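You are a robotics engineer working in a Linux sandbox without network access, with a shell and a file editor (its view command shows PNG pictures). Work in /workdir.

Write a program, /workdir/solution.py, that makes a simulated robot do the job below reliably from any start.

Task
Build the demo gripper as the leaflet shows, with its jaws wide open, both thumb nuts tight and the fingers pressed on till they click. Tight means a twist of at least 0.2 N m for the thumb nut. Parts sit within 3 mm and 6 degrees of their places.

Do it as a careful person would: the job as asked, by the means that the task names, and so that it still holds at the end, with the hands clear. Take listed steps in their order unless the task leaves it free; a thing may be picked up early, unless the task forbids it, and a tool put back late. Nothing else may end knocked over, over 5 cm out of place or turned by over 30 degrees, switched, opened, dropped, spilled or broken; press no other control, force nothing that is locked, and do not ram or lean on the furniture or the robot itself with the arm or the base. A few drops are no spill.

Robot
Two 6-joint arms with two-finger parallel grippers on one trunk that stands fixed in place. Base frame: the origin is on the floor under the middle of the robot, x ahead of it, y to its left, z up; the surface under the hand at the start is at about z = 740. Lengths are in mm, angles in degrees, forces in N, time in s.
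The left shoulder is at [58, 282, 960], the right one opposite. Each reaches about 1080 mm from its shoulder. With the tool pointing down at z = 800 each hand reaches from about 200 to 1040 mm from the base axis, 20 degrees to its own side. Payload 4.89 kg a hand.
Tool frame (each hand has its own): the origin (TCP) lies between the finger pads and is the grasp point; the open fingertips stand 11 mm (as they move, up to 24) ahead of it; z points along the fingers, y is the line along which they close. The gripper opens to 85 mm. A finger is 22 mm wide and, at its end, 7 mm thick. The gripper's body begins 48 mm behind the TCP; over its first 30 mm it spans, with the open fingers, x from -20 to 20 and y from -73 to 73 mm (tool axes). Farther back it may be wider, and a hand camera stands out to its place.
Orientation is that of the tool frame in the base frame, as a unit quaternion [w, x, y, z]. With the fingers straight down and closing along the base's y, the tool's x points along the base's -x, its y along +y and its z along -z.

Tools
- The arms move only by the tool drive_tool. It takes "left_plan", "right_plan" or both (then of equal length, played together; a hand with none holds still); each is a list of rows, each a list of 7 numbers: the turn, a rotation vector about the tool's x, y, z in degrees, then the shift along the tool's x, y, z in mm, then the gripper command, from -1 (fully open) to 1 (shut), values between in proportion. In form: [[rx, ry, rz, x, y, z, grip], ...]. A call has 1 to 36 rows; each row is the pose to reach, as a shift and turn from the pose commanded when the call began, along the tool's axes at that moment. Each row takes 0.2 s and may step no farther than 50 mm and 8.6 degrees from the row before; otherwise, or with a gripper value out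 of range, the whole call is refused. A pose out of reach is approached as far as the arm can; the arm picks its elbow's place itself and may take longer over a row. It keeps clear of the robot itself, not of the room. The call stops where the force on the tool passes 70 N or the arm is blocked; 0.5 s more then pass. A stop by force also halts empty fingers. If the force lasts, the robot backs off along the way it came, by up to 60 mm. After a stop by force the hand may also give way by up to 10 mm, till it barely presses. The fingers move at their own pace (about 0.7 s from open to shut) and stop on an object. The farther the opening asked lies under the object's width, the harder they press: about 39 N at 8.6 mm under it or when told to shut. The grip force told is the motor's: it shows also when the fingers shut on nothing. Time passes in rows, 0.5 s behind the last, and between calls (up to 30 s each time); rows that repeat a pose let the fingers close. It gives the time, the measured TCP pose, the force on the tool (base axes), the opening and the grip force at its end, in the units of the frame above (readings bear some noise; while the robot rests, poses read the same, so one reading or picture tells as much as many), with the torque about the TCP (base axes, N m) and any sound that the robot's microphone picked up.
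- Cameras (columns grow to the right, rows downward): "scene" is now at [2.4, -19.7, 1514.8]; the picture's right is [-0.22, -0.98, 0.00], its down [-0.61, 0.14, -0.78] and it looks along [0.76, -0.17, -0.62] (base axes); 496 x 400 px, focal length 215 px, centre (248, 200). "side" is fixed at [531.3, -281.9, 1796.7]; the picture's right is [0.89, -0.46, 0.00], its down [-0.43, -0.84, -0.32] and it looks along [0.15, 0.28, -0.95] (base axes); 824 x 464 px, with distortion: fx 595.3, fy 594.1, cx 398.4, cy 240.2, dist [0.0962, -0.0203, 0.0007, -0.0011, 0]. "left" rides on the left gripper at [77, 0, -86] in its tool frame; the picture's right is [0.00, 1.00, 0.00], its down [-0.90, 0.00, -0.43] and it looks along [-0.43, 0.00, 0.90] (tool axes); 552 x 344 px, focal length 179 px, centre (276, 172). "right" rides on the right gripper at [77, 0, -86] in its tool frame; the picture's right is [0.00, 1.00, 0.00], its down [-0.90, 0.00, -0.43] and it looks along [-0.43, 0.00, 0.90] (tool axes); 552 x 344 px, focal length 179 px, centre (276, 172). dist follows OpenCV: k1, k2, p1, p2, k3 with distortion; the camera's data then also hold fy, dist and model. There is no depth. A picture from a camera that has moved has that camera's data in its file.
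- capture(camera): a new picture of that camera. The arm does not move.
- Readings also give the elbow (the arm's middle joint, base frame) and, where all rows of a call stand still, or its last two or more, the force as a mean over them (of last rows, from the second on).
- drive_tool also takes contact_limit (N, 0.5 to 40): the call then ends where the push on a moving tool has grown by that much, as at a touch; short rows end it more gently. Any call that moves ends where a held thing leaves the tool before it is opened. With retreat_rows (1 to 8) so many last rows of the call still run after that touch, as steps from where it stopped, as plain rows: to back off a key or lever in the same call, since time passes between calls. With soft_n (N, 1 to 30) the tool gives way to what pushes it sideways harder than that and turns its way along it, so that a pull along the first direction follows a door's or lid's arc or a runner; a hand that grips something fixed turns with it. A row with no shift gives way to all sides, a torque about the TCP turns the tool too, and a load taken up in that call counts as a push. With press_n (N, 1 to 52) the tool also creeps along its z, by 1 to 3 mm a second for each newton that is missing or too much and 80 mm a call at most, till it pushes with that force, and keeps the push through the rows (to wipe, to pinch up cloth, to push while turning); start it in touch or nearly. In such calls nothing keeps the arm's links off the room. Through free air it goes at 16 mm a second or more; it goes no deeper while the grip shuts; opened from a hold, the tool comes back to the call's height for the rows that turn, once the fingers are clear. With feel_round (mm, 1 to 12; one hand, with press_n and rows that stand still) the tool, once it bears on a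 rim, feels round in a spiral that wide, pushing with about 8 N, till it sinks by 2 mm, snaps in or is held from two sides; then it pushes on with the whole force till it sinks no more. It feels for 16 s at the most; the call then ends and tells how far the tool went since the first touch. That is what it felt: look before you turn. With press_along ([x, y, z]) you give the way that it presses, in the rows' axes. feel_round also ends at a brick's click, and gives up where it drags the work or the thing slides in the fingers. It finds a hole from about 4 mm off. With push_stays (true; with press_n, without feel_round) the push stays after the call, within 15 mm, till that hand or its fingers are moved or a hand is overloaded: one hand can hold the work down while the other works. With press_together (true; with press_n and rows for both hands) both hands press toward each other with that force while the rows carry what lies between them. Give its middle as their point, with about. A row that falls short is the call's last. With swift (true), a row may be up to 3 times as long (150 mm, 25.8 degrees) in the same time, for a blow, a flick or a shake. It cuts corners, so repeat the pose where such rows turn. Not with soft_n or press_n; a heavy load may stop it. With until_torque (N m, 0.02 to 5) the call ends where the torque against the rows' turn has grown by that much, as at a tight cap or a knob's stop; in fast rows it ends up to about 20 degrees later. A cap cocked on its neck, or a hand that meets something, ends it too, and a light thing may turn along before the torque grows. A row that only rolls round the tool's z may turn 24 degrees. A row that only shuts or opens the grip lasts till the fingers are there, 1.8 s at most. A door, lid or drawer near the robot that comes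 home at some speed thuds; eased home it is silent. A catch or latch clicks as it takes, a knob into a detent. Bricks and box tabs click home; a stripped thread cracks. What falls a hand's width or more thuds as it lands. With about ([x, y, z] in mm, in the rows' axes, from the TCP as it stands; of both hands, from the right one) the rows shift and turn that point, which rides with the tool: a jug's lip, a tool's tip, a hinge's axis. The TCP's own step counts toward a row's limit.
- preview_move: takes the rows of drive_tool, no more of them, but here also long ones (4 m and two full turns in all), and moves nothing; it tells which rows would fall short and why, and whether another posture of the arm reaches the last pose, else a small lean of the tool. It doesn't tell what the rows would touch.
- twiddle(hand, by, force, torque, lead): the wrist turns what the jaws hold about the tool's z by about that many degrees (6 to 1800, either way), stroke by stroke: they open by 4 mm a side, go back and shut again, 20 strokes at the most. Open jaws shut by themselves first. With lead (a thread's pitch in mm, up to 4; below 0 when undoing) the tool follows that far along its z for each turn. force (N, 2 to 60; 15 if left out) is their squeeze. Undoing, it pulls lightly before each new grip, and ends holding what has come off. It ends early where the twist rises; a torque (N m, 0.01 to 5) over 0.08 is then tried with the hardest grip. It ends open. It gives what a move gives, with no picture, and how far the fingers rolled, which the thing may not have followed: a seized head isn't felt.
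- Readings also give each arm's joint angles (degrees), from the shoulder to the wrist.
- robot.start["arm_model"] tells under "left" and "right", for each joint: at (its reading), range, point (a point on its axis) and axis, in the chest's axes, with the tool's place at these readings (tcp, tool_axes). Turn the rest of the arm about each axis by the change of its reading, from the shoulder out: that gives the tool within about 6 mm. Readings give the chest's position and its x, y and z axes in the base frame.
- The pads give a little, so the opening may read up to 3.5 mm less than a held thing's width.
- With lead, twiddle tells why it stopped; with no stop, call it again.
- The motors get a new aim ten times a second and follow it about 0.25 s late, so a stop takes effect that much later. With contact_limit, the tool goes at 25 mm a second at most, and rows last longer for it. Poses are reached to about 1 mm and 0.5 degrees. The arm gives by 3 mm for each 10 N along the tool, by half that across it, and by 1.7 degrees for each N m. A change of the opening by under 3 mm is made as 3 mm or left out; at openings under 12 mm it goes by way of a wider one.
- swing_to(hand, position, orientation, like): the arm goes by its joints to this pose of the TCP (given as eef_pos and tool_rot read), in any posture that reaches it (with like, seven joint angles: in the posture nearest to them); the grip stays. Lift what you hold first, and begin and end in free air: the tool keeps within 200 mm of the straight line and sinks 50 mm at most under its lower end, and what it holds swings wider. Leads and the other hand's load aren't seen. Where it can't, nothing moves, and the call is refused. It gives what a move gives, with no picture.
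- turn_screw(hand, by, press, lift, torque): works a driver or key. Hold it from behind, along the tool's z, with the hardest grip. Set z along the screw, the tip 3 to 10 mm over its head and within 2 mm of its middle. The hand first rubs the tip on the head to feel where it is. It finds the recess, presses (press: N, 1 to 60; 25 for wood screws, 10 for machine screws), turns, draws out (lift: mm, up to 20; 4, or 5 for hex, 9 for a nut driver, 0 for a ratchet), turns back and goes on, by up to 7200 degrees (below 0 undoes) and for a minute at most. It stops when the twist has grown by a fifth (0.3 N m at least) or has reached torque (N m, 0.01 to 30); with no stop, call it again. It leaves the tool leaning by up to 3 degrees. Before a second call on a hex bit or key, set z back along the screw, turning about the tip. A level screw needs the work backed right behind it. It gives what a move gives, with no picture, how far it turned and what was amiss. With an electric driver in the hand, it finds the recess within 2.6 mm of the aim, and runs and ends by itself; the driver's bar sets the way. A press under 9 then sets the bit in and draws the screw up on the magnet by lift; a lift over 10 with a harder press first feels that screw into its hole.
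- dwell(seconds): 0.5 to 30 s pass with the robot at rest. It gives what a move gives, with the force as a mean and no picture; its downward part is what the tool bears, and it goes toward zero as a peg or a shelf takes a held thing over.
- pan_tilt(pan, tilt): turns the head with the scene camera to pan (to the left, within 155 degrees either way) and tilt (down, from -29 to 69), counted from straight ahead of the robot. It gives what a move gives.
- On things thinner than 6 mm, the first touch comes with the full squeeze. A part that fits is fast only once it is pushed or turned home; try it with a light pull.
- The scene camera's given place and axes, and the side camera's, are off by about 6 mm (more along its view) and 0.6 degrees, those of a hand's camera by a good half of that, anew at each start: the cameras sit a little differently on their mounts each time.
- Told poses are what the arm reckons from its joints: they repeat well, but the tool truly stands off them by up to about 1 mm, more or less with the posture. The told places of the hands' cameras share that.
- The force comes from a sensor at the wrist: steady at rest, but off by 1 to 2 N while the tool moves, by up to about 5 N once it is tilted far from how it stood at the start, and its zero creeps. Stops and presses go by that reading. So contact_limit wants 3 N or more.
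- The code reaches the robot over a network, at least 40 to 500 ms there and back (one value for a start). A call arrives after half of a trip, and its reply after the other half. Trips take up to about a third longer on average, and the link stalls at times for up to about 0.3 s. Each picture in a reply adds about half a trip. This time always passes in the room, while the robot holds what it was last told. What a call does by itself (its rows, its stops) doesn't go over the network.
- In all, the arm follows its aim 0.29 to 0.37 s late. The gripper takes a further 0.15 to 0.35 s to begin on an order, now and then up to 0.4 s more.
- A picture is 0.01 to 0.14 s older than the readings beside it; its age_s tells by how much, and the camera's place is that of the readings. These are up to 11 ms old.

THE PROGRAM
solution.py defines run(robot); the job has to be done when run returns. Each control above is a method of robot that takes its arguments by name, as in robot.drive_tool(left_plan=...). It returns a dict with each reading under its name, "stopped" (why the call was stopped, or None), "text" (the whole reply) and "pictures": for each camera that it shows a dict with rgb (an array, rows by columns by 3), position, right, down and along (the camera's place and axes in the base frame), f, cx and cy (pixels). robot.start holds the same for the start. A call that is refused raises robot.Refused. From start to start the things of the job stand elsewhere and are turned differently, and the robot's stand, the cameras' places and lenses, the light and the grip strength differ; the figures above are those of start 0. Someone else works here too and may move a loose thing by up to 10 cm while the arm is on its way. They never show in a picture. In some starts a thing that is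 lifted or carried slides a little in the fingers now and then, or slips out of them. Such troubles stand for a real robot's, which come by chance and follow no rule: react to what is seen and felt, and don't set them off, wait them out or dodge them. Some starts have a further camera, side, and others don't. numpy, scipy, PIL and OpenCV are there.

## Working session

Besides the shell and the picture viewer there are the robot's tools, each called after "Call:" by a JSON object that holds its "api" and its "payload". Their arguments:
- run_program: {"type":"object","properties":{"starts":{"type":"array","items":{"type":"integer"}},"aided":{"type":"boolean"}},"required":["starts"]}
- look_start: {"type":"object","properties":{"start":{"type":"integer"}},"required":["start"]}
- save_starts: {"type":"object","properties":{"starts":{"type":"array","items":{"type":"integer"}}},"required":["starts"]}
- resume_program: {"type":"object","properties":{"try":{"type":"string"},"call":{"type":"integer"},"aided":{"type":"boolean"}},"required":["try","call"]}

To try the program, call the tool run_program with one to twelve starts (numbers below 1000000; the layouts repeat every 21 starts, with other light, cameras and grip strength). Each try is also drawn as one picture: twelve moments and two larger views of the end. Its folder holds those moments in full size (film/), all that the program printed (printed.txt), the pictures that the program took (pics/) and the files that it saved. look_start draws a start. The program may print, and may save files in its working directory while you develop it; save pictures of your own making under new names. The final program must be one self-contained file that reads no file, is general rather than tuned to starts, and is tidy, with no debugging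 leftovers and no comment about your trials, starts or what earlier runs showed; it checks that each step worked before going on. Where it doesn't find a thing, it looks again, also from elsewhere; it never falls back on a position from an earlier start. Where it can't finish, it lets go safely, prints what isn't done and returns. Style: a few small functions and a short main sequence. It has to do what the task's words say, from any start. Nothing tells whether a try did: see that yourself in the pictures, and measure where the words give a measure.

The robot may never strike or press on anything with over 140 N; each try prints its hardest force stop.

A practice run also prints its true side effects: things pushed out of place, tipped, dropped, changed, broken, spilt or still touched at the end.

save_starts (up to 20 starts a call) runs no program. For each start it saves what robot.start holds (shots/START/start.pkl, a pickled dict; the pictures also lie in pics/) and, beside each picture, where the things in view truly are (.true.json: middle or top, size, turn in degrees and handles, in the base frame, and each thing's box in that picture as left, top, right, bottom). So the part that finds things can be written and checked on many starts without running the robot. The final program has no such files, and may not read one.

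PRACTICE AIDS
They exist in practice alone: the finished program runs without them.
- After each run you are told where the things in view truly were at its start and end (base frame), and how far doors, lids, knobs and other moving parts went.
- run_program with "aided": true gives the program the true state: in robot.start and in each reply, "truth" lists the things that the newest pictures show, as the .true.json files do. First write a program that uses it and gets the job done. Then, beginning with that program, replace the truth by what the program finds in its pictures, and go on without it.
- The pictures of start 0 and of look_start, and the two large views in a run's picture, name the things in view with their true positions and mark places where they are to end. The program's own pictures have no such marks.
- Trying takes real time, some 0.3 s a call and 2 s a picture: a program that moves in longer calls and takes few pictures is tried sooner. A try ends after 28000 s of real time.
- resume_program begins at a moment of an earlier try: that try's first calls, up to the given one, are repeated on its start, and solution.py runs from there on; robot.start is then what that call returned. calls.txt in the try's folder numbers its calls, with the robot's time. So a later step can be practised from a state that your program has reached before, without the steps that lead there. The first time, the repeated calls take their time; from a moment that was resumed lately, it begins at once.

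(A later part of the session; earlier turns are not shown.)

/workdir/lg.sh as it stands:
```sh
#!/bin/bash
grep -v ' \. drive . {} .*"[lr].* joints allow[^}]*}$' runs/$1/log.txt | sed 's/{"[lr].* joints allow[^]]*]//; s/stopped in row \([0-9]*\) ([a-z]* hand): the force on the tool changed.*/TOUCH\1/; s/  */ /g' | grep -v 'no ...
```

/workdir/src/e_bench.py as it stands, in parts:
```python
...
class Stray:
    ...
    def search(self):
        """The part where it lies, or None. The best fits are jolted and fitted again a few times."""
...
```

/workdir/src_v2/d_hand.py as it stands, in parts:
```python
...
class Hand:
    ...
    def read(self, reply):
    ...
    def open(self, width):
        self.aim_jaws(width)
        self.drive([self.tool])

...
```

```bash
cd /workdir; sed -n '/#92 /,/#95/p;/#112 /,/#114/p' runs/018_start87/log.txt | cut -c1-220; sed -n '92,96p;112,115p' runs/018_start87/calls.txt | cut -c1-400; ./lg.sh 018_start87 | grep 'Move(\|SETBACK\|\. drive.*contact' | grep -v 'slide_body'| cut -c1-250 | sed -n 22,100p
```

```text
 235.4 #92       . drive l {'contact_limit': 8} at [778.5, -53.1, 766.1] F [-2.0, -0.8, 3.2] M [0.1, 0.04, 0.04] w 25.5 g 0.0  
 236.9 #93      !! SETBACK the bush is not between the pads as it should be
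 236.9 #93  empty_hands .
 240.1 #95  check_body .
 285.3 #112      . drive l {'contact_limit': 8} at [777.5, -53.9, 765.9] F [-0.8, -0.1, 1.5] M [0.05, -0.06, 0.07] w 24.8 g 0.1  
 287.4 #113     !! SETBACK the bush is not between the pads as it should be
 287.4 #113 empty_hands .
 290.7 #115 check_body .
 301.2 #119   look view41 r [844.0 -144.0 893.8] r[  15.5 -179.1    0. ] TRUE bush [817.0, -88.0, 746.0] y-92.0 t180
 301.2 #119   note
 301.2 #119     refit_body . view41
 301.2 #119       -> True <body [843.8 -144.9 740.0] r[0.  0.  0.4] q0.59> 
 301.2 #119     -> (<cover [785.7 116.9 740.0] r[  0.    0.  130.1] q0.69>, <finger [723.1 -288.7 740.0] r[  0.    0.  -14.7] q0.33>, <finger [871.9 -321.1 740.0] r[  0.    0.  -40.7] q0.55>, <bush [817.4 -87.4 751.2] r[
 301.2 #119 install . bush 1
 301.2 #119   locate . bush
 305.3 #121     look view42 r [817.3 -87.6 861.4] r[-22.2 178.4   0. ] TRUE bush [817.0, -88.0, 746.0] y-92.0 t180
 305.3 #121     note
 305.3 #121       refit_body . view42
 305.3 #121         -> True <body [843.9 -144.8 740.0] r[0.  0.  0.1] q0.64> 
 305.3 #121       -> (<cover [785.6 116.9 740.0] r[  0.    0.  130.1] q0.72>, <bush [817.5 -87.9 751.2] r[-89.9 155.9   0. ] q0.91>, <rack [723.4 -77.9 740.0] r[  0.    0.  109.4] q0.68>, <pinion [644.8 76.3 740.0] r[0. 
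 305.3 #121     examine . right <bush [817.5 -87.9 751.2] r[-89.9 155.9   0. ] q0.91>
 311.3 #123       look view43 r [817.5 -87.8 860.6] r[109.9 142.4   0. ] TRUE bush [817.0, -88.0, 746.0] y-92.0 t180
 315.6 #125       look view44 r [817.2 -87.8 860.7] r[  22.1 -178.6   -0.4] TRUE bush [817.0, -88.0, 746.0] y-92.0 t180
 320.0 #127       look view45 r [818.0 -88.0 860.0] r[ 142.  -110.3   -0.1] TRUE bush [817.0, -88.0, 746.0] y-92.0 t180
 320.0 #127       -> True  
 320.0 #127     -> <bush [816.8 -88.1 751.2] r[-145.6  105.8    0. ] q0.67>  
 320.0 #127   next_move
 320.0 #127     -> Move(right <rack [723.4 -77.9 740.0] r[  0.    0.  109.4] q0.68> w12+14 lean 0/0 twist 3/2 G[-0.0 -0.0 43.4] r[-127.3 -127.3   -0. ] -> [708.8 -423.5 740.0] r[ 0.  0. 80.] False)  (6.2s)
 320.0 #127   pick . Move(right <rack [723.4 -77.9 740.0] r[  0.    0.  109.4] q0.68> w12+14 lean 0/0 twist 3/2 G[-0.0 -0.0 43.4] r[-127.3 -127.3   -0. ] -> [708.8 -423.5 740.0] r[ 0.  0. 80.] False)
 331.9 #129     look view46 r [723.2 -78.9 828.0] r[-30.9 177.3  -0.3] TRUE bush [817.0, -88.0, 746.0] y-92.0 t180
 331.9 #129     prefit [-0.4 -0.2 0.0] r[0.  0.  0.7] 0.72
 335.9 #131      . drive r {'contact_limit': 8} at [723.0, -77.9, 781.6] F [-0.4, -0.3, 0.5] M [0.05, -0.05, 0.02] w 25.5 g 0.1  
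 337.4 #133     look view47 r [723.3 -78.6 782.6] r[-31.8 177.2   0.5] TRUE bush [817.0, -88.0, 746.0] y-92.0 t180
 337.4 #133     prefit [0.2 -0.3 0.0] r[0. 0. 0.] 0.68
 337.4 #133   set_down . right [708.8 -423.5 740.0] r[ 0.  0. 80.]
 343.1 #135     look view48 r [708.0 -423.6 795.9] r[ -15.1 -179.1   -0.2] TRUE bush [817.0, -88.0, 746.0] y-92.0 t180 rack [676.0, 254.0, 759.0] y-139.0 t0 rack [720.0, -400.0, 771.0] y80.0 t0 INHAND [-0.1  0.1  0.6]
 343.1 #135     refit_load right view48
 343.1 #135       -> True [0.1 -0.9 0.7] r[ 0.1  0.3 -0.2] w11.9 
 347.1 #137      . drive r {'contact_limit': 5} at [707.9, -422.9, 781.5] F [-0.9, -0.5, 3.1] M [0.08, 0.02, 0.01] w 11.9 g 34.8  
 350.7 #139   locate . bush
 354.2 #141     look view49 r [816.9 -87.5 861.4] r[  22.1 -178.4   -0.3] TRUE bush [817.0, -88.0, 746.0] y-92.0 t180
 354.2 #141     note
 354.2 #141       refit_body . view49
 354.2 #141         -> True <body [844.0 -144.7 740.0] r[0.  0.  0.1] q0.64> 
 354.2 #141       -> (<cover [785.8 116.7 740.0] r[  0.    0.  130.2] q0.71>, <bush [817.1 -87.9 751.2] r[-18.8 179.    0. ] q0.80>, <pinion [645.1 76.2 740.0] r[0.  0.  7.6] q0.67>, <nut [718.0 -137.3 740.0] r[0. 0. 0.]
 354.2 #141     examine . right <bush [817.1 -87.9 751.2] r[-18.8 179.    0. ] q0.80>
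 360.0 #143       look view50 r [817.1 -88.1 860.4] r[109.9 142.6   0.2] TRUE bush [817.0, -88.0, 746.0] y-92.0 t180
 364.3 #145       look view51 r [817.1 -88.5 861.4] r[-21.9 178.6  -0. ] TRUE bush [817.0, -88.0, 746.0] y-92.0 t180
 368.7 #147       look view52 r [817.3 -87.4 860.3] r[ 142.  -110.2    0.1] TRUE bush [817.0, -88.0, 746.0] y-92.0 t180
 368.7 #147       -> True  
 368.7 #147     -> <bush [816.8 -88.0 751.2] r[179.   18.6  -0. ] q0.66>  
 368.7 #147   next_move
 368.7 #147     -> Move(right <cover [785.8 116.7 740.0] r[  0.    0.  130.2] q0.71> w22+14 lean 7/7 twist 13/3 G[0.0 2.4 31.0] r[123.4 123.4  -8.1] -> [820.0 -460.0 740.0] r[ 0.  0. 80.] False)  (6.3s)
 368.7 #147   pick . Move(right <cover [785.8 116.7 740.0] r[  0.    0.  130.2] q0.71> w22+14 lean 7/7 twist 13/3 G[0.0 2.4 31.0] r[123.4 123.4  -8.1] -> [820.0 -460.0 740.0] r[ 0.  0. 80.] False)
 380.6 #149     look view53 r [778.8 111.4 816.1] r[-59.7 162.    4.1] TRUE bush [817.0, -88.0, 746.0] y-92.0 t180
 380.6 #149     prefit [0.2 0.6 0.0] r[0. 0. 0.] 0.88
 384.4 #151      . drive r {'contact_limit': 8} at [783.7, 114.8, 771.2] F [-0.4, -0.1, 0.5] M [0.02, -0.06, 0.03] w 36.4 g 0.1  
 386.1 #153     look view54 r [783.8 114.4 772.0] r[-59.8 162.2   3.3] TRUE bush [817.0, -88.0, 746.0] y-92.0 t180
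 386.1 #153     prefit [-0.8 -0.2 0.0] r[0. 0. 0.] 0.83
 386.1 #153   set_down . right [820.0 -460.0 740.0] r[ 0.  0. 80.]
 393.4 #155     look view55 r [817.4 -459.8 782.7] r[ 14.3 172.2  -1.3] TRUE bush [817.0, -88.0, 746.0] y-92.0 t180 cover [820.0, -460.0, 761.0] y80.0 t0 INHAND [-0.   0.3 -0.3]
 393.4 #155     refit_load right view55
 393.4 #155       -> True [0.1 -0.2 -1.0] r[-0.1 -0.4 -0.2] w22.0 
 398.1 #157      . drive r {'contact_limit': 5} at [817.6, -459.4, 771.0] F [0.0, -0.6, 1.8] M [0.04, -0.1, 0.03] w 22.0 g 34.9  
 401.3 #159   locate . bush
 405.9 #161     look view56 r [817.1 -87.5 860.7] r[-22.  178.3  -0.2] TRUE bush [817.0, -88.0, 746.0] y-92.0 t180
 405.9 #161     note
 405.9 #161       refit_body . view56
 405.9 #161         -> True <body [844.1 -144.9 740.0] r[0.  0.  0.1] q0.63> 
 405.9 #161       -> (<bush [817.9 -88.0 751.2] r[-180.     0.1    0. ] q0.88>, <pinion [645.0 76.2 740.0] r[0.  0.  7.8] q0.74>, <nut [718.1 -137.7 740.0] r[0. 0. 0.] q0.67>)  
 405.9 #161     examine . right <bush [817.9 -88.0 751.2] r[-180.     0.1    0. ] q0.88>
 411.4 #163       look view57 r [817.8 -87.7 861.2] r[-110.4 -142.     0.2] TRUE bush [817.0, -88.0, 746.0] y-92.0 t180
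 415.8 #165       look view58 r [817.5 -88.1 860.3] r[  22.3 -178.5    0.1] TRUE bush [817.0, -88.0, 746.0] y-92.0 t180
 420.2 #167       look view59 r [818.4 -88.1 860.1] r[-142.   110.2   -0.2] TRUE bush [817.0, -88.0, 746.0] y-92.0 t180
 420.2 #167       -> True  
 420.2 #167     -> <bush [816.8 -87.8 751.2] r[-145.6  105.8    0. ] q0.72>  
 420.2 #167   next_move
 420.2 #167     -> Move(right <body [844.1 -144.9 740.0] r[0.  0.  0.1] q0.63> w58+14 lean 7/7 twist -11/-29 G[-29.2 0.0 45.3] r[  0.  172.5  -0. ] -> [794.1 105.1 740.0] r[0.  0.  0.1] False)  (3.2s)
 420.2 #167   pick . Move(right <body [844.1 -144.9 740.0] r[0.  0.  0.1] q0.63> w58+14 lean 7/7 twist -11/-29 G[-29.2 0.0 45.3] r[  0.  172.5  -0. ] -> [794.1 105.1 740.0] r[0.  0.  0.1] False)
 429.4 #169     look view60 r [808.2 -145.6 839.5] r[ -0.8 172.4   0.4] TRUE bush [817.0, -88.0, 746.0] y-92.0 t180
 429.4 #169     prefit [-0.3 0.1 0.0] r[0.  0.  0.2] 0.59
 433.6 #171      . drive r {'contact_limit': 8} at [814.6, -144.8, 784.2] F [-0.3, -0.5, 0.4] M [0.08, -0.04, 0.04] w 72.4 g 0.1  
 435.9 #172   slide_body . Move(right <body [843.8 -144.8 740.0] r[0.  0.  0.3] q0.63> w58+14 lean 7/7 twist -10/-29 G[-29.2 0.0 45.3] r[  0.  172.5  -0. ] -> [794.1 105.1 740.0] r[0.  0.  0.1] False)
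 447.5 #176     check_body .
 458.5 #179       look view61 l [792.4 104.6 894.3] r[ -21.3 -178.5    0.4] TRUE bush [784.0, 163.0, 746.0] y-105.0 t180
 458.5 #179       note
 458.5 #179         refit_body . view61
 458.5 #179           -> True <body [792.6 106.7 740.0] r[ 0.   0.  -0.2] q0.65> 
 458.5 #179         -> (<bush [783.8 162.9 751.2] r[145.6 105.8  -0. ] q0.98>, <rack [698.8 265.6 740.0] r[  -0.    -0.  -139.3] q0.52>, <nut [651.6 -73.5 740.0] r[0. 0. 0.] q0.70>, <pinion [643.2 75.9 740.0] r[0.  0.  7
 458.5 #179     look_round .
 465.5 #181       look view62 l [793.0 106.3 894.4] r[173.2  49.1  -0.1] TRUE bush [784.0, 163.0, 746.0] y-105.0 t180
 469.8 #183       look view63 l [792.6 106.8 894.1] r[ 87.9 157.   -0.1] TRUE bush [784.0, 163.0, 746.0] y-105.0 t180
 474.1 #185       look view64 l [792.9 106.9 894.1] r[  48.8 -173.2   -0.3] TRUE bush [784.0, 163.0, 746.0] y-105.0 t180
 478.5 #187       look view65 l [792.7 106.3 894.3] r[156.7 -88.2   0.4] TRUE bush [784.0, 163.0, 746.0] y-105.0 t180
 478.5 #187       refit_body . view62 view63 view64 view65
 478.5 #187         -> True <body [793.2 106.7 740.0] r[ 0.   0.  -0.3] q0.69> 
 478.5 #187       -> (view62, view63, view64, view65)  
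 478.5 #187     keep_album
 478.5 #187       ->  inward 0.0 
 478.5 #187   locate . bush
 484.1 #189     look view66 l [783.3 163.3 860.4] r[ 14.4 179.4   0.5] TRUE bush [784.0, 163.0, 746.0] y-105.0 t180
 484.1 #189     note
 484.1 #189       refit_body . view66
 484.1 #189         -> True <body [793.0 106.6 740.0] r[ 0.   0.  -0.1] q0.70> 
 484.1 #189       -> (<bush [783.9 162.5 751.2] r[133.7 120.5  -0. ] q0.79>, <rack [699.0 265.3 740.0] r[  -0.    -0.  -139.5] q0.56>, <pinion [643.4 75.4 740.0] r[0.  0.  7.3] q0.84>, <nut [651.9 -74.8 740.0] r[0. 0. 0.
 484.1 #189     examine . left <bush [783.9 162.5 751.2] r[133.7 120.5  -0. ] q0.79>
 489.7 #191       look view67 l [783.9 162.2 861.1] r[137.1 116.2   0.1] TRUE bush [784.0, 163.0, 746.0] y-105.0 t180
 494.0 #193       look view68 l [783.9 162.7 860.5] r[ -15.7 -179.3   -0.3] TRUE bush [784.0, 163.0, 746.0] y-105.0 t180
 498.4 #195       look view69 l [783.8 162.1 860.2] r[-116.5  137.2    0.2] TRUE bush [784.0, 163.0, 746.0] y-105.0 t180
 498.4 #195       -> True  
 498.4 #195     -> <bush [780.7 158.1 749.0] r[-93.6  55.2  19.8] q0.46>  
 498.4 #195   next_move
 498.4 #195     -> Move(left <bush [780.7 158.1 749.0] r[-93.6  55.2  19.8] q0.46> w12+14 lean 63/25 twist 46/4 G[-14.2 -14.2 23.4] r[-52.4 126.5  21.7] -> [778.1 240.0 746.1] r[ -7.9  19.  -44.5] False)  
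 498.4 #195   pick . Move(left <bush [780.7 158.1 749.0] r[-93.6  55.2  19.8] q0.46> w12+14 lean 63/25 twist 46/4 G[-14.2 -14.2 23.4] r[-52.4 126.5  21.7] -> [778.1 240.0 746.1] r[ -7.9  19.  -44.5] False)
 505.3 #197     look view70 l [799.5 224.1 781.9] r[ 73.7 -97.7  45.4] TRUE bush [784.0, 163.0, 746.0] y-105.0 t180
 505.3 #197     prefit [1.5 0.3 -3.9] r[0. 0. 0.] 0.41
 509.0 #199      . drive l {'contact_limit': 8} at [788.8, 181.5, 760.8] F [-1.9, -0.2, 1.6] M [-0.13, 0.02, -0.07] w 25.5 g 0.0  
 510.7 #200     !! SETBACK the bush is not between the pads as it should be
 510.7 #200 empty_hands .
 513.9 #202 check_body .
 520.1 #204   look view71 l [791.9 106.2 894.2] r[ 21.7 178.6  -0.6] TRUE bush [784.0, 163.0, 746.0] y-105.0 t180
 520.1 #204   note
 520.1 #204     refit_body . view71
 520.1 #204       -> True <body [792.8 105.9 740.0] r[ 0.   0.  -0.1] q0.66> 
 520.1 #204     -> (<bush [784.2 163.1 751.2] r[-145.6  105.8    0. ] q0.94>, <rack [699.0 265.4 740.0] r[  -0.    -0.  -139.3] q0.51>, <nut [651.8 -73.7 740.0] r[0. 0. 0.] q0.73>, <pinion [643.5 75.7 740.0] r[0.  0.  7.
 520.1 #204 install . bush 1
 520.1 #204   locate . bush
 523.9 #206     look view72 l [784.6 163.5 860.4] r[ -15.  -179.3   -0.1] TRUE bush [784.0, 163.0, 746.0] y-105.0 t180
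 523.9 #206     note
 523.9 #206       refit_body . view72
 523.9 #206         -> True <body [793.0 105.8 740.0] r[ 0.   0.  -0.1] q0.71> 
 523.9 #206       -> (<bush [783.8 162.7 751.2] r[-176.1   37.4    0. ] q0.82>, <rack [699.0 265.2 740.0] r[  -0.    -0.  -139.3] q0.54>, <pinion [643.5 75.3 740.0] r[0.  0.  7.5] q0.84>, <nut [651.9 -74.8 740.0] r[0. 0.
 523.9 #206     examine . left <bush [783.8 162.7 751.2] r[-176.1   37.4    0. ] q0.82>
 529.3 #208       look view73 l [783.5 162.8 861.5] r[137.4 116.2  -0.2] TRUE bush [784.0, 163.0, 746.0] y-105.0 t180
 533.7 #210       look view74 l [783.7 162.9 860.4] r[ -15.1 -179.3   -0.7] TRUE bush [784.0, 163.0, 746.0] y-105.0 t180
 538.1 #212       look view75 l [784.0 162.1 860.2] r[ 116.4 -137.1    0.2] TRUE bush [784.0, 163.0, 746.0] y-105.0 t180
 538.1 #212       -> True  
 538.1 #212     -> <bush [783.1 157.4 749.0] r[-108.7   26.2   42.5] q0.45>  
 538.1 #212   next_move
 538.1 #212     -> Move(left <body [793.0 105.8 740.0] r[ 0.   0.  -0.1] q0.71> w58+14 lean 0/0 twist 14/23 G[-28.0 0.0 45.4] r[  -0. -180.   -0.] -> [793.0 -34.2 740.0] r[ 0.   0.  -0.1] False)  
 538.1 #212   pick . Move(left <body [793.0 105.8 740.0] r[ 0.   0.  -0.1] q0.71> w58+14 lean 0/0 twist 14/23 G[-28.0 0.0 45.4] r[  -0. -180.   -0.] -> [793.0 -34.2 740.0] r[ 0.   0.  -0.1] False)
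 544.3 #214     look view76 l [764.9 105.9 843.8] r[ -0.  179.7  -0.3] TRUE bush [784.0, 163.0, 746.0] y-105.0 t180
 544.3 #214     prefit [-0.1 0.6 0.0] r[ 0.   0.  -0.1] 0.62
 548.7 #216      . drive l {'contact_limit': 8} at [765.6, 105.3, 784.5] F [0.1, 0.1, 0.2] M [-0.03, 0.02, 0.02] w 72.1 g 0.1  
 550.8 #217   slide_body . Move(left <body [792.9 106.4 740.0] r[ 0.   0.  -0.2] q0.71> w58+14 lean 0/0 twist 14/23 G[-28.0 0.0 45.4] r[  -0. -180.   -0.] -> [793.0 -34.2 740.0] r[ 0.   0.  -0.1] False)
 559.7 #220     check_body .
 562.4 #222       look view77 l [792.6 -33.9 894.1] r[ 35.6 176.2  -0.3] TRUE bush [784.0, 163.0, 746.0] y-105.0 t180
 562.4 #222       note
 562.4 #222         refit_body . view77
 562.4 #222           -> True <body [791.5 -33.7 740.0] r[0. 0. 0.] q0.68> 
 562.4 #222         -> (<bush [784.0 164.0 751.2] r[-37.2 176.1   0. ] q0.87>, <nut [651.8 -72.8 740.0] r[0. 0. 0.] q0.80>, <nut [717.5 -138.0 740.0] r[0. 0. 0.] q0.80>)  
 562.4 #222     look_round .
 568.8 #224       look view78 l [792.4 -34.0 894.1] r[176.7  34.1  -0.3] TRUE bush [784.0, 163.0, 746.0] y-105.0 t180
 573.1 #226       look view79 l [790.9 -34.0 894.6] r[100.3 149.4   0. ] TRUE bush [784.0, 163.0, 746.0] y-105.0 t180
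 577.4 #228       look view80 l [791.1 -34.2 894.2] r[-34.2 176.7   0.3] TRUE bush [784.0, 163.0, 746.0] y-105.0 t180
 581.7 #230       look view81 l [792.1 -33.3 893.8] r[ 149.2 -100.4    0. ] TRUE bush [784.0, 163.0, 746.0] y-105.0 t180
 581.7 #230       refit_body . view78 view79 view80 view81
 581.7 #230         -> True <body [791.7 -33.5 740.0] r[0. 0. 0.] q0.67> 
 581.7 #230       -> (view78, view79, view80, view81)  
 581.7 #230     keep_album
 581.7 #230       ->  inward 0.0 
 581.7 #230   locate . bush
 587.1 #232     look view82 l [783.2 164.1 860.4] r[ 14.3 179.4  -0.1] TRUE bush [784.0, 163.0, 746.0] y-105.0 t180
 587.1 #232     note
 587.1 #232       refit_body . view82
 587.1 #232         -> True <body [791.7 -34.6 740.0] r[ 0.   0.  -0.1] q0.64> 
< truncated lines 167-171 >
 601.4 #238       -> True  
 601.4 #238     -> <bush [783.6 162.1 751.2] r[155.8  90.2  -0. ] q0.70>  
 601.4 #238   next_move
 601.4 #238     -> Move(left <bush [783.6 162.1 751.2] r[155.8  90.2  -0. ] q0.70> w18+14 lean 45/27 twist 24/-2 G[-9.9 -9.9 -13.0] r[ -52.4  -21.7 -126.5] -> [685.1 138.6 749.0] r[-119.1  -31.9   77.8] False)  
 601.4 #238   pick . Move(left <bush [783.6 162.1 751.2] r[155.8  90.2  -0. ] q0.70> w18+14 lean 45/27 twist 24/-2 G[-9.9 -9.9 -13.0] r[ -52.4  -21.7 -126.5] -> [685.1 138.6 749.0] r[-119.1  -31.9   77.8] False)
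 608.5 #240     look view86 l [739.3 150.4 796.0] r[-17.5 134.1   7.1] TRUE bush [784.0, 163.0, 746.0] y-105.0 t180
 608.5 #240     prefit [2.9 2.2 0.0] r[-0.  0. -0.] 0.79
 612.4 #242      . drive l {'contact_limit': 8} at [773.6, 159.2, 763.9] F [-1.6, -1.0, 3.4] M [-0.01, 0.11, 0.09] w 32.5 g 0.1  
 614.1 #244     look view87 l [772.7 159.5 765.5] r[-17.6 134.1   7.1] TRUE bush [784.0, 162.0, 746.0] y-105.0 t179
 614.1 #244     prefit [-0.2 0.6 0.0] r[0.  0.  0.1] 0.6
 614.1 #244   set_down . left [685.1 138.6 749.0] r[-119.1  -31.9   77.8]
 618.3 #246     look view88 l [694.1 136.6 780.2] r[ -19.7 -151.4   -4.8] TRUE bush [681.0, 140.0, 762.0] y-114.0 t108 INHAND [ 0.4  0.3 -2.4]
 618.3 #246     refit_load left view88
 618.3 #246       -> True [0.2 0.7 0.7] r[ 0.3 -0.1 -0.1] w17.8 
 621.6 #248      . drive l {'contact_limit': 5} at [693.4, 137.1, 766.7] F [-0.8, 0.1, 3.2] M [-0.04, 0.02, 0.0] w 17.8 g 34.6  
 624.8 #250   locate . bush
 627.3 #252     look view89 l [680.3 139.6 862.7] r[ -20.1 -178.4    0.1] TRUE bush [684.0, 142.0, 747.0] y-114.0 t108
 627.3 #252     note
 627.3 #252       -> (<bush [689.8 140.2 749.0] r[-119.   -32.8   78.2] q0.67>, <rack [699.4 265.1 740.0] r[  -0.    -0.  -139.5] q0.71>, <nut [652.4 -74.3 740.0] r[0. 0. 0.] q0.70>, <pinion [644.1 75.2 740.0] r[0.  0.  
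 627.3 #252     examine . left <bush [689.8 140.2 749.0] r[-119.   -32.8   78.2] q0.67>
 632.7 #254       look view90 l [684.7 142.0 862.4] r[140.3 112.7   0.1] TRUE bush [684.0, 142.0, 747.0] y-114.0 t108
 637.1 #256       look view91 l [684.3 141.1 862.4] r[ 20.4 178.8  -0.1] TRUE bush [684.0, 142.0, 747.0] y-114.0 t108
 641.5 #258       look view92 l [684.7 141.3 862.4] r[ 112.3 -140.6   -0.2] TRUE bush [684.0, 142.0, 747.0] y-114.0 t108
 641.5 #258       -> True  
 641.5 #258     -> <bush [689.1 141.4 749.0] r[-118.4  -45.2   84.3] q0.57>  
 641.5 #258   next_move
 641.5 #258     -> Move(left <bush [689.1 141.4 749.0] r[-118.4  -45.2   84.3] q0.57> w12+14 lean 25/62 twist 11/59 G[-16.7 -16.7 16.1] r[-108.2  -44.8  -94.9] -> [680.3 121.9 746.1] r[  12.2   23.5 -143.1] False)  
 641.5 #258   pick . Move(left <bush [689.1 141.4 749.0] r[-118.4  -45.2   84.3] q0.57> w12+14 lean 25/62 twist 11/59 G[-16.7 -16.7 16.1] r[-108.2  -44.8  -94.9] -> [680.3 121.9 746.1] r[  12.2   23.5 -143.1] False)
 648.5 #260     look view93 l [647.7 144.2 806.9] r[  3.9 154.7  -0.9] TRUE bush [684.0, 142.0, 747.0] y-114.0 t108
 648.5 #260     prefit [0.3 0.3 -1.3] r[2.2 2.2 1. ] 0.6
 652.4 #262      . drive l {'contact_limit': 8} at [668.0, 144.3, 765.8] F [0.9, 0.4, 2.3] M [-0.08, 0.04, -0.03] w 26.2 g 0.4  
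 654.1 #264     look view94 l [667.2 144.9 769.1] r[  8.8 154.5  -2. ] TRUE bush [686.0, 143.0, 747.0] y-118.0 t110
 654.1 #264     prefit [0.6 0.2 -1.6] r[-0. -0. -0.] 0.68
 654.1 #264   set_down . left [680.3 121.9 746.1] r[  12.2   23.5 -143.1]
 655.7 #265      . drive l {} at [669.0, 143.6, 782.5] F [0.0, -0.5, 0.2] M [0.05, 0.05, 0.02] w 0.0 g 25.6 stopped in row 3 (left hand): the held thing left the tool; the commanded pose is now the measured one {'stopped
 655.7 #265     DROP bush after 1.6 tool z 784 from body 217
 655.7 #265     !! SETBACK the bush slipped out of the left hand
 655.7 #265 empty_hands .
 659.1 #267 install . bush 1
 659.1 #267   search_body .
 666.5 #269     look view95 l [792.4 -35.3 894.1] r[176.7  34.1  -0.2] TRUE bush [688.0, 141.0, 747.0] y-114.0 t107
 670.8 #271     look view96 l [790.2 -35.5 894.4] r[100.8 149.   -0.1] TRUE bush [688.0, 141.0, 747.0] y-114.0 t107
 675.1 #273     look view97 l [791.2 -35.1 894.4] r[-34.  176.7   0.2] TRUE bush [688.0, 141.0, 747.0] y-114.0 t107
 679.4 #275     look view98 l [792.7 -34.2 893.2] r[ 148.9 -100.8   -0.6] TRUE bush [688.0, 141.0, 747.0] y-114.0 t107
 679.4 #275     refit_body . view95 view96 view97 view98
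 679.4 #275       -> True <body [791.6 -33.6 740.0] r[0. 0. 0.] q0.69> 
 679.4 #275     search
 679.4 #275       ->   (12.2s)
 679.4 #275     note
 679.4 #275       refit_body . view95
 679.4 #275         -> True <body [791.7 -33.3 740.0] r[0.  0.  0.1] q0.70> 
 679.4 #275       -> (<bush [690.2 140.6 749.0] r[-117.2   -5.8   63.4] q0.73>, <nut [717.0 -137.7 740.0] r[0. 0. 0.] q0.63>, <nut [651.2 -72.6 740.0] r[0. 0. 0.] q0.71>, <pinion [643.0 76.9 740.0] r[0.  0.  7.2] q0.36>,
 679.4 #275     note
 679.4 #275       refit_body . view96
 679.4 #275         -> True <body [791.7 -33.8 740.0] r[ 0.  0. -0.] q0.73> 
 679.4 #275       -> (<nut [651.6 -73.1 740.0] r[0. 0. 0.] q0.78>, <nut [718.8 -132.5 740.0] r[0. 0. 0.] q0.37>)  
 679.4 #275     note
 679.4 #275       refit_body . view97
 679.4 #275         -> True <body [791.5 -33.6 740.0] r[0. 0. 0.] q0.65> 
 679.4 #275       -> (<bush [686.7 136.5 749.0] r[-92.6  56.7  18.5] q0.67>, <nut [652.0 -72.3 740.0] r[0. 0. 0.] q0.61>, <nut [717.5 -137.7 740.0] r[0. 0. 0.] q0.75>, <pinion [643.7 76.8 740.0] r[0.  0.  7.6] q0.87>)  
 679.4 #275     note
 679.4 #275       refit_body . view98
 679.4 #275         -> True <body [791.7 -33.4 740.0] r[0. 0. 0.] q0.70> 
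 679.4 #275       -> (<bush [688.8 139.8 749.0] r[-107.3   29.9   39.9] q0.67>, <nut [717.4 -137.2 740.0] r[0. 0. 0.] q0.76>, <nut [652.0 -72.2 740.0] r[0. 0. 0.] q0.80>, <pinion [644.0 76.9 740.0] r[0.  0.  8.1] q0.32>)
 679.4 #275     keep_album
 679.4 #275       ->  inward 0.0 
 679.4 #275   locate . bush
 702.9 #277     look view99 l [686.5 144.3 862.5] r[ 18.7 178.6  -0.2] TRUE bush [688.0, 141.0, 747.0] y-114.0 t107
 702.9 #277     note
 702.9 #277       -> (<bush [693.4 139.4 749.0] r[-119.   -26.5   75. ] q0.59>, <rack [699.3 265.4 740.0] r[  -0.    -0.  -139.4] q0.73>, <nut [651.4 -67.7 740.0] r[0. 0. 0.] q0.40>, <pinion [644.1 75.4 740.0] r[0.  0.  
 702.9 #277     examine . left <bush [693.4 139.4 749.0] r[-119.   -26.5   75. ] q0.59>
 708.3 #279       look view100 l [688.5 141.4 862.7] r[-140.6 -112.1   -0.3] TRUE bush [688.0, 141.0, 747.0] y-114.0 t107
 712.6 #281       look view101 l [688.3 141.3 862.0] r[ -20.1 -178.5   -0.2] TRUE bush [688.0, 141.0, 747.0] y-114.0 t107
 717.0 #283       look view102 l [688.6 141.3 862.2] r[ 112.3 -140.4    0.3] TRUE bush [688.0, 141.0, 747.0] y-114.0 t107
 717.0 #283       -> True  
 717.0 #283     -> <bush [692.6 140.8 749.0] r[-118.7  -41.4   82.5] q0.65>  
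 717.0 #283   next_move
 717.0 #283     -> Move(left <bush [692.6 140.8 749.0] r[-118.7  -41.4   82.5] q0.65> w12+14 lean 25/62 twist 7/59 G[-16.7 -16.7 16.1] r[-108.2  -44.8  -94.9] -> [680.3 121.9 746.1] r[  12.2   23.5 -143.1] False)  
 717.0 #283   pick . Move(left <bush [692.6 140.8 749.0] r[-118.7  -41.4   82.5] q0.65> w12+14 lean 25/62 twist 7/59 G[-16.7 -16.7 16.1] r[-108.2  -44.8  -94.9] -> [680.3 121.9 746.1] r[  12.2   23.5 -143.1] False)
 723.9 #285     look view103 l [650.9 145.9 806.4] r[  8.5 154.4  -2. ] TRUE bush [688.0, 141.0, 747.0] y-114.0 t107
 723.9 #285     prefit [0.2 0.2 -0.9] r[0.9 0.9 0.4] 0.65
 727.8 #287      . drive l {'contact_limit': 8} at [671.6, 143.6, 765.8] F [0.1, -1.5, 3.1] M [0.07, 0.07, 0.05] w 26.2 g 0.3  
 730.1 #288      . drive l {} at [669.9, 144.4, 769.2] F [-1.2, 0.0, 2.6] M [0.05, 0.04, 0.03] w 0.0 g 28.0 stopped in row 2 (left hand): the held thing left the tool; the commanded pose is now the measured one {'stopped
 730.1 #288     !! SETBACK the bush is not between the pads as it should be
 730.1 #288 empty_hands .
 733.3 #290 check_body .
 737.2 #292   look view104 l [790.8 -33.1 893.9] r[ -35.8 -176.4    0.1] TRUE bush [693.0, 135.0, 747.0] y-102.0 t107
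 737.2 #292   note
 737.2 #292     refit_body . view104
 737.2 #292       -> True <body [791.3 -33.8 740.0] r[0. 0. 0.] q0.66> 
 737.2 #292     -> (<nut [651.7 -72.9 740.0] r[0. 0. 0.] q0.77>, <nut [717.3 -138.2 740.0] r[0. 0. 0.] q0.79>)  
 737.2 #292 install . bush 1
 737.2 #292   locate . bush
 741.4 #294     look view105 l [688.6 141.0 862.3] r[ -19.4 -178.9    0.2] TRUE bush [693.0, 135.0, 747.0] y-102.0 t107
 741.4 #294     note
 741.4 #294       -> (<bush [694.5 139.3 749.0] r[ 70.2 114.2 -95. ] q0.59>, <rack [699.0 265.5 740.0] r[  -0.    -0.  -139.2] q0.71>, <nut [652.3 -74.0 740.0] r[0. 0. 0.] q0.70>, <pinion [644.0 75.5 740.0] r[0.  0.  7.5
 741.4 #294     examine . left <bush [694.5 139.3 749.0] r[ 70.2 114.2 -95. ] q0.59>
 746.8 #296       look view106 l [693.0 134.6 862.5] r[-141.  -111.5   -0.1] TRUE bush [693.0, 135.0, 747.0] y-102.0 t107
 751.1 #298       look view107 l [692.8 134.1 862.8] r[ 20.9 178.8  -0.2] TRUE bush [693.0, 135.0, 747.0] y-102.0 t107
 755.5 #300       look view108 l [692.7 133.7 862.0] r[ 111.9 -140.9   -0.1] TRUE bush [693.0, 135.0, 747.0] y-102.0 t107
 755.5 #300       -> True  
 755.5 #300     -> <bush [696.9 131.7 749.0] r[-118.8  -20.5   71.8] q0.58>  
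 755.5 #300   next_move
 755.5 #300     -> Move(left <bush [696.9 131.7 749.0] r[-118.8  -20.5   71.8] q0.58> w12+14 lean 25/62 twist -13/59 G[-16.7 -16.7 16.1] r[-108.2  -44.8  -94.9] -> [680.3 121.9 746.1] r[  12.2   23.5 -143.1] False)  
 755.5 #300   pick . Move(left <bush [696.9 131.7 749.0] r[-118.8  -20.5   71.8] q0.58> w12+14 lean 25/62 twist -13/59 G[-16.7 -16.7 16.1] r[-108.2  -44.8  -94.9] -> [680.3 121.9 746.1] r[  12.2   23.5 -143.1] False)
 763.1 #302     look view109 l [659.5 150.3 807.3] r[ 34.4 151.2  -7.8] TRUE bush [693.0, 135.0, 747.0] y-102.0 t107
 763.1 #302     prefit [0.4 0.3 -1.6] r[1.3 1.3 0.6] 0.62
 766.8 #304      . drive l {'contact_limit': 8} at [679.3, 142.1, 766.1] F [-0.2, -0.6, 1.1] M [0.08, 0.0, 0.04] w 26.2 g 0.1  
 768.7 #305     !! SETBACK the bush is not between the pads as it should be
 768.7 #305 empty_hands .
 771.9 #307 check_body .
 775.8 #309   look view110 l [791.5 -33.6 893.9] r[ 35.3 176.3   0.3] TRUE bush [693.0, 135.0, 747.0] y-102.0 t107
 775.8 #309   note
 775.8 #309     refit_body . view110
 775.8 #309       -> True <body [791.3 -33.7 740.0] r[0. 0. 0.] q0.68> 
 775.8 #309     -> (<nut [651.8 -72.8 740.0] r[0. 0. 0.] q0.78>, <nut [717.4 -138.0 740.0] r[0. 0. 0.] q0.82>)  
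 775.8 #309 install . bush 1
 775.8 #309   locate . bush
 779.5 #311     look view111 l [694.1 133.1 862.2] r[ 21.  178.7  -0.2] TRUE bush [693.0, 135.0, 747.0] y-102.0 t107
 779.5 #311     note
 779.5 #311       -> (<bush [696.5 130.9 749.0] r[-117.    -4.1   62.4] q0.55>, <rack [699.2 265.3 740.0] r[  -0.    -0.  -139.4] q0.70>, <nut [652.2 -74.0 740.0] r[0. 0. 0.] q0.69>, <pinion [643.9 75.4 740.0] r[0.  0.  
 779.5 #311     examine . left <bush [696.5 130.9 749.0] r[-117.    -4.1   62.4] q0.55>
 784.9 #313       look view112 l [693.5 134.5 862.5] r[-141.1 -111.7   -0.1] TRUE bush [693.0, 135.0, 747.0] y-102.0 t107
 789.3 #315       look view113 l [692.2 134.4 862.0] r[ -20.5 -178.6   -0.1] TRUE bush [693.0, 135.0, 747.0] y-102.0 t107
 793.6 #317       look view114 l [692.3 134.1 862.2] r[ 112.1 -140.8   -0.2] TRUE bush [693.0, 135.0, 747.0] y-102.0 t107
 793.6 #317       -> True  
 793.6 #317     -> <bush [697.2 132.4 749.0] r[-118.8  -19.8   71.4] q0.58>  
 793.6 #317   next_move
 793.6 #317     -> Move(left <bush [697.2 132.4 749.0] r[-118.8  -19.8   71.4] q0.58> w12+14 lean 25/62 twist -14/59 G[-16.7 -16.7 16.1] r[-108.2  -44.8  -94.9] -> [680.3 121.9 746.1] r[  12.2   23.5 -143.1] False)  
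 793.6 #317   pick . Move(left <bush [697.2 132.4 749.0] r[-118.8  -19.8   71.4] q0.58> w12+14 lean 25/62 twist -14/59 G[-16.7 -16.7 16.1] r[-108.2  -44.8  -94.9] -> [680.3 121.9 746.1] r[  12.2   23.5 -143.1] False)
 801.1 #319     look view115 l [660.0 151.4 807.4] r[ 35.1 150.9  -7.7] TRUE bush [693.0, 135.0, 747.0] y-102.0 t107
 801.1 #319     prefit [0.2 0.2 -0.9] r[0.5 0.5 0.2] 0.67
 805.0 #321      . drive l {'contact_limit': 8} at [678.9, 141.9, 766.1] F [-0.9, -0.6, 1.3] M [0.07, -0.06, 0.08] w 25.9 g 0.1  
 806.5 #322     !! SETBACK the bush is not between the pads as it should be
 806.5 #322 withdraw .
 806.5 #322   empty_hands .
92 235.4 s drive_tool
93 236.9 s drive_tool
94 238.2 s drive_tool
95 240.1 s drive_tool
96 245.2 s drive_tool
112 285.3 s drive_tool
113 287.4 s drive_tool
114 288.7 s drive_tool
115 290.7 s drive_tool
 510.7 #200 !! SETBACK the bush is not between the pads as it should be
 538.1 #212 -> Move(left <body [793.0 105.8 740.0] r[ 0. 0. -0.1] q0.71> w58+14 lean 0/0 twist 14/23 G[-28.0 0.0 45.4] r[ -0. -180. -0.] -> [793.0 -34.2 740.0] r[ 0. 0. -0.1] False) 
 548.7 #216 . drive l {'contact_limit': 8} at [765.6, 105.3, 784.5] F [0.1, 0.1, 0.2] M [-0.03, 0.02, 0.02] w 72.1 g 0.1 
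 601.4 #238 -> Move(left <bush [783.6 162.1 751.2] r[155.8 90.2 -0. ] q0.70> w18+14 lean 45/27 twist 24/-2 G[-9.9 -9.9 -13.0] r[ -52.4 -21.7 -126.5] -> [685.1 138.6 749.0] r[-119.1 -31.9 77.8] False) 
 612.4 #242 . drive l {'contact_limit': 8} at [773.6, 159.2, 763.9] F [-1.6, -1.0, 3.4] M [-0.01, 0.11, 0.09] w 32.5 g 0.1 
 621.6 #248 . drive l {'contact_limit': 5} at [693.4, 137.1, 766.7] F [-0.8, 0.1, 3.2] M [-0.04, 0.02, 0.0] w 17.8 g 34.6 
 641.5 #258 -> Move(left <bush [689.1 141.4 749.0] r[-118.4 -45.2 84.3] q0.57> w12+14 lean 25/62 twist 11/59 G[-16.7 -16.7 16.1] r[-108.2 -44.8 -94.9] -> [680.3 121.9 746.1] r[ 12.2 23.5 -143.1] False) 
 652.4 #262 . drive l {'contact_limit': 8} at [668.0, 144.3, 765.8] F [0.9, 0.4, 2.3] M [-0.08, 0.04, -0.03] w 26.2 g 0.4 
 655.7 #265 !! SETBACK the bush slipped out of the left hand
 717.0 #283 -> Move(left <bush [692.6 140.8 749.0] r[-118.7 -41.4 82.5] q0.65> w12+14 lean 25/62 twist 7/59 G[-16.7 -16.7 16.1] r[-108.2 -44.8 -94.9] -> [680.3 121.9 746.1] r[ 12.2 23.5 -143.1] False) 
 727.8 #287 . drive l {'contact_limit': 8} at [671.6, 143.6, 765.8] F [0.1, -1.5, 3.1] M [0.07, 0.07, 0.05] w 26.2 g 0.3 
 730.1 #288 !! SETBACK the bush is not between the pads as it should be
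 755.5 #300 -> Move(left <bush [696.9 131.7 749.0] r[-118.8 -20.5 71.8] q0.58> w12+14 lean 25/62 twist -13/59 G[-16.7 -16.7 16.1] r[-108.2 -44.8 -94.9] -> [680.3 121.9 746.1] r[ 12.2 23.5 -143.1] False) 
 766.8 #304 . drive l {'contact_limit': 8} at [679.3, 142.1, 766.1] F [-0.2, -0.6, 1.1] M [0.08, 0.0, 0.04] w 26.2 g 0.1 
 768.7 #305 !! SETBACK the bush is not between the pads as it should be
 793.6 #317 -> Move(left <bush [697.2 132.4 749.0] r[-118.8 -19.8 71.4] q0.58> w12+14 lean 25/62 twist -14/59 G[-16.7 -16.7 16.1] r[-108.2 -44.8 -94.9] -> [680.3 121.9 746.1] r[ 12.2 23.5 -143.1] False) 
 805.0 #321 . drive l {'contact_limit': 8} at [678.9, 141.9, 766.1] F [-0.9, -0.6, 1.3] M [0.07, -0.06, 0.08] w 25.9 g 0.1 
 806.5 #322 !! SETBACK the bush is not between the pads as it should be
```

```bash
cd /workdir; cat > pk.py <<'EOF'
import glob,re,sys
rows=[]
for f in sorted(glob.glob('runs/*/log.txt')):
    L=open(f).read().split('\n')
    for i,l in enumerate(L):
        m=re.search(r'pick \. Move\((\w+) <(\w+) \[(.*?)\] r\[(.*?)\].*?> w([\d.]+)\+?(\d*) lean (\d+)/(\d+).*G\[(.*?)\]',l)
        if not m: continue
        import numpy as np
        from scipy.spatial.transform import Rotation as R
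        tilt=np.degrees(np.arccos(R.from_rotvec(list(map(float,m[4].split())),degrees=True).as_matrix()[2,2]))
        if tilt<5 and m[6] in ('','14'): continue
        out='ok'
        for k in L[i+1:i+40]:
            if 'SETBACK' in k: out=k.split('SETBACK')[1][:50]; break
            if ' locate ' in k or 'search_body' in k or 'confirm' in k: break
        rows.append((m[2],round(tilt),m[5],f'{m[7]}/{m[8]}',m[9],f.split('/')[1],out))
for r in sorted(rows):
    if len(sys.argv)<2 or r[0] in sys.argv[1:]: print(*r)
EOF
python3 pk.py
```

```text
/workdir/pk.py:10: RuntimeWarning: invalid value encountered in arccos
  tilt=np.degrees(np.arccos(R.from_rotvec(list(map(float,m[4].split())),degrees=True).as_matrix()[2,2]))
Traceback (most recent call last):
  File "/workdir/pk.py", line 16, in <module>
    rows.append((m[2],round(tilt),m[5],f'{m[7]}/{m[8]}',m[9],f.split('/')[1],out))
                      ~~~~~^^^^^^
ValueError: cannot convert float NaN to integer
```

```bash
cd /workdir; sed -i 's/np.arccos(R.from_rotvec(list(map(float,m\[4\].split())),degrees=True).as_matrix()\[2,2\])/np.arccos(np.clip(R.from_rotvec(list(map(float,m[4].split())),degrees=True).as_matrix()[2,2],-1,1))/' pk.py; python3 pk.py
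```

```text
bush 0 12 8/7 -4.8 0.0 29.9 018_start85  the hand met something on its way to the bush
bush 2 12 2/0 -2.8 -2.8 30.4 018_start85 ok
bush 6 12 2/8 0.0 1.2 30.7 018_start85  the hand met something on its way to the bush
bush 6 12 6/0 2.0 3.5 31.9 018_start85  the bush is not between the pads as it should be
bush 8 12 14/8 4.8 -4.8 29.7 018_start88  the bush is not between the pads as it should be
bush 10 12 10/0 6.0 -0.0 27.4 018_start88  the bush is not between the pads as it should be
bush 10 12 15/8 3.5 3.5 31.4 018_start88  the hand met something on its way to the bush
bush 11 12 12/23 10.3 -5.9 27.2 018_start88  the bush is not between the pads as it should be
bush 11 12 34/63 17.4 10.0 23.4 018_start88  the bush is not between the pads as it should be
bush 11 12 34/63 20.8 5.6 22.0 018_start88  the bush is no longer where it was seen
bush 11 18 34/63 18.2 -0.0 10.7 018_start88  the bush is no longer where it was seen
bush 25 12 11/15 -2.8 4.8 29.7 017_start78 ok
bush 108 12 25/62 -16.7 -16.7 16.1 018_start87  the bush is not between the pads as it should be
bush 108 12 25/62 -16.7 -16.7 16.1 018_start87  the bush is not between the pads as it should be
bush 108 12 25/62 -16.7 -16.7 16.1 018_start87  the bush is not between the pads as it should be
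bush 108 12 25/62 -16.7 -16.7 16.1 018_start87  the bush is not between the pads as it should be
bush 108 12 25/62 -16.7 -16.7 16.1 018_start87  the bush is not between the pads as it should be
bush 108 12 25/62 -16.7 -16.7 16.1 018_start87  the bush slipped out of the left hand
bush 108 12 63/25 -14.2 -14.2 23.4 018_start87  the bush is not between the pads as it should be
bush 180 18 45/27 -9.9 -9.9 -13.0 018_start87 ok
cover 16 22 9/7 2.4 0.0 31.0 017_start80 ok
cover 27 22 22/8 -0.0 -2.4 31.0 018_start82 ok
cover 180 58 52/60 -33.8 0.0 -8.1 015_start58  the cover is no longer where it was seen
cover 180 58 52/60 -33.8 0.0 -8.1 015_start58  the cover is no longer where it was seen
cover 180 58 52/60 -33.8 0.0 -8.1 015_start58  the cover is no longer where it was seen
cover 180 58 52/60 -39.9 0.0 -5.2 015_start58  the cover is no longer where it was seen
finger 85 22 18/68 -16.7 0.0 22.9 015_start62 ok
finger 85 22 40/45 -12.8 0.0 28.8 014_start52 ok
finger 85 22 40/45 -12.8 0.0 28.8 017_start75 ok
finger 93 22 19/19 0.0 17.8 4.5 018_start86 ok
finger 93 22 3/3 -0.0 -20.1 14.0 018_start82 ok
finger 93 22 41/52 -0.0 -16.0 26.2 014_start48  the finger slipped out of the left hand
finger 93 22 41/52 -0.0 -16.0 26.2 014_start48 ok
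finger 93 22 41/52 -0.0 -16.0 26.2 018_start82 ok
finger 93 22 41/52 0.0 16.0 26.2 014_start52 ok
finger 93 22 41/52 0.0 16.0 26.2 018_start86  the finger slipped out of the right hand
finger 93 22 41/52 0.0 16.0 26.2 018_start86 ok
finger 109 22 26/26 12.8 0.0 3.2 014_start52 ok
finger 109 22 4/4 16.7 0.0 9.1 015_start62 ok
finger 109 22 4/4 16.7 0.0 9.1 015_start62 ok
finger 109 22 4/4 16.7 0.0 9.1 017_start80 ok
finger 109 22 4/4 16.7 0.0 9.1 018_start81 ok
finger 109 22 41/68 16.7 0.0 22.9 014_start52 ok
finger 109 22 41/68 16.7 0.0 22.9 015_start62 ok
finger 109 22 64/45 12.8 0.0 28.8 015_start62 ok
finger 109 22 64/45 12.8 0.0 28.8 017_start80 ok
finger 109 22 64/45 12.8 0.0 28.8 018_start81 ok
finger 109 22 64/45 12.8 0.0 28.8 018_start81 ok
nut 2 25 2/0 0.0 -0.0 34.0 017_start79 ok
nut 24 25 16/7 1.9 -1.9 30.8 017_start80 ok
nut 42 25 20/22 5.7 5.7 29.4 017_start76 ok
nut 88 25 62/30 -11.6 3.1 -10.7 018_start86 ok
nut 90 25 0/0 14.8 14.8 10.0 011_start11  the nut slipped out of the left hand
nut 90 25 0/0 14.8 14.8 10.0 018_start86 ok
nut 90 25 45/45 10.5 10.5 24.8 017_start80 ok
nut 90 25 45/45 10.5 10.5 24.8 018_start86 ok
nut 91 25 14/17 0.0 22.0 5.1 017_start80 ok
nut 180 25 0/0 0.0 0.0 -11.0 011_start11  the nut slipped out of the left hand
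nut 180 25 30/60 -8.5 -8.5 -10.7 018_start86  the nut slipped out of the left hand
nut 180 25 45/45 -10.2 -10.2 -7.3 011_start11 ok
pinion 1 27.3 1/0 0.0 0.0 28.8 018_start82 ok
pinion 9 27.3 2/8 -1.1 0.3 28.9 018_start84 ok
pinion 11 27.3 5/8 0.8 -0.2 29.1 018_start85 ok
pinion 12 27.3 20/30 4.7 -4.7 28.6 017_start78 ok
pinion 13 27.3 16/22 -8.8 -2.4 27.0 018_start84  the pinion is not between the pads as it should b
rack 1 12 14/15 -0.0 -4.8 42.8 017_start76 ok
rack 5 12 5/0 -0.0 -0.0 43.4 018_start85 ok
rack 9 12 9/0 -0.0 -0.0 43.4 017_start75 ok
rack 10 12 16/8 -0.0 -8.3 42.4 018_start86  the rack slipped out of the left hand
rack 11 12 11/0 -0.0 -0.0 43.4 017_start76 ok
rack 90 12 45/45 0.0 13.0 38.0 013_start43 ok
rack 90 12 45/45 15.1 0.0 40.1 017_start75  the rack has slid too far between the pads
rack 90 12 45/45 15.1 0.0 40.1 018_start81 ok
rack 90 15 46/68 11.5 -31.3 7.5 017_start75 ok
rack 129 18 16/23 0.0 16.7 1.2 013_start43 ok
```

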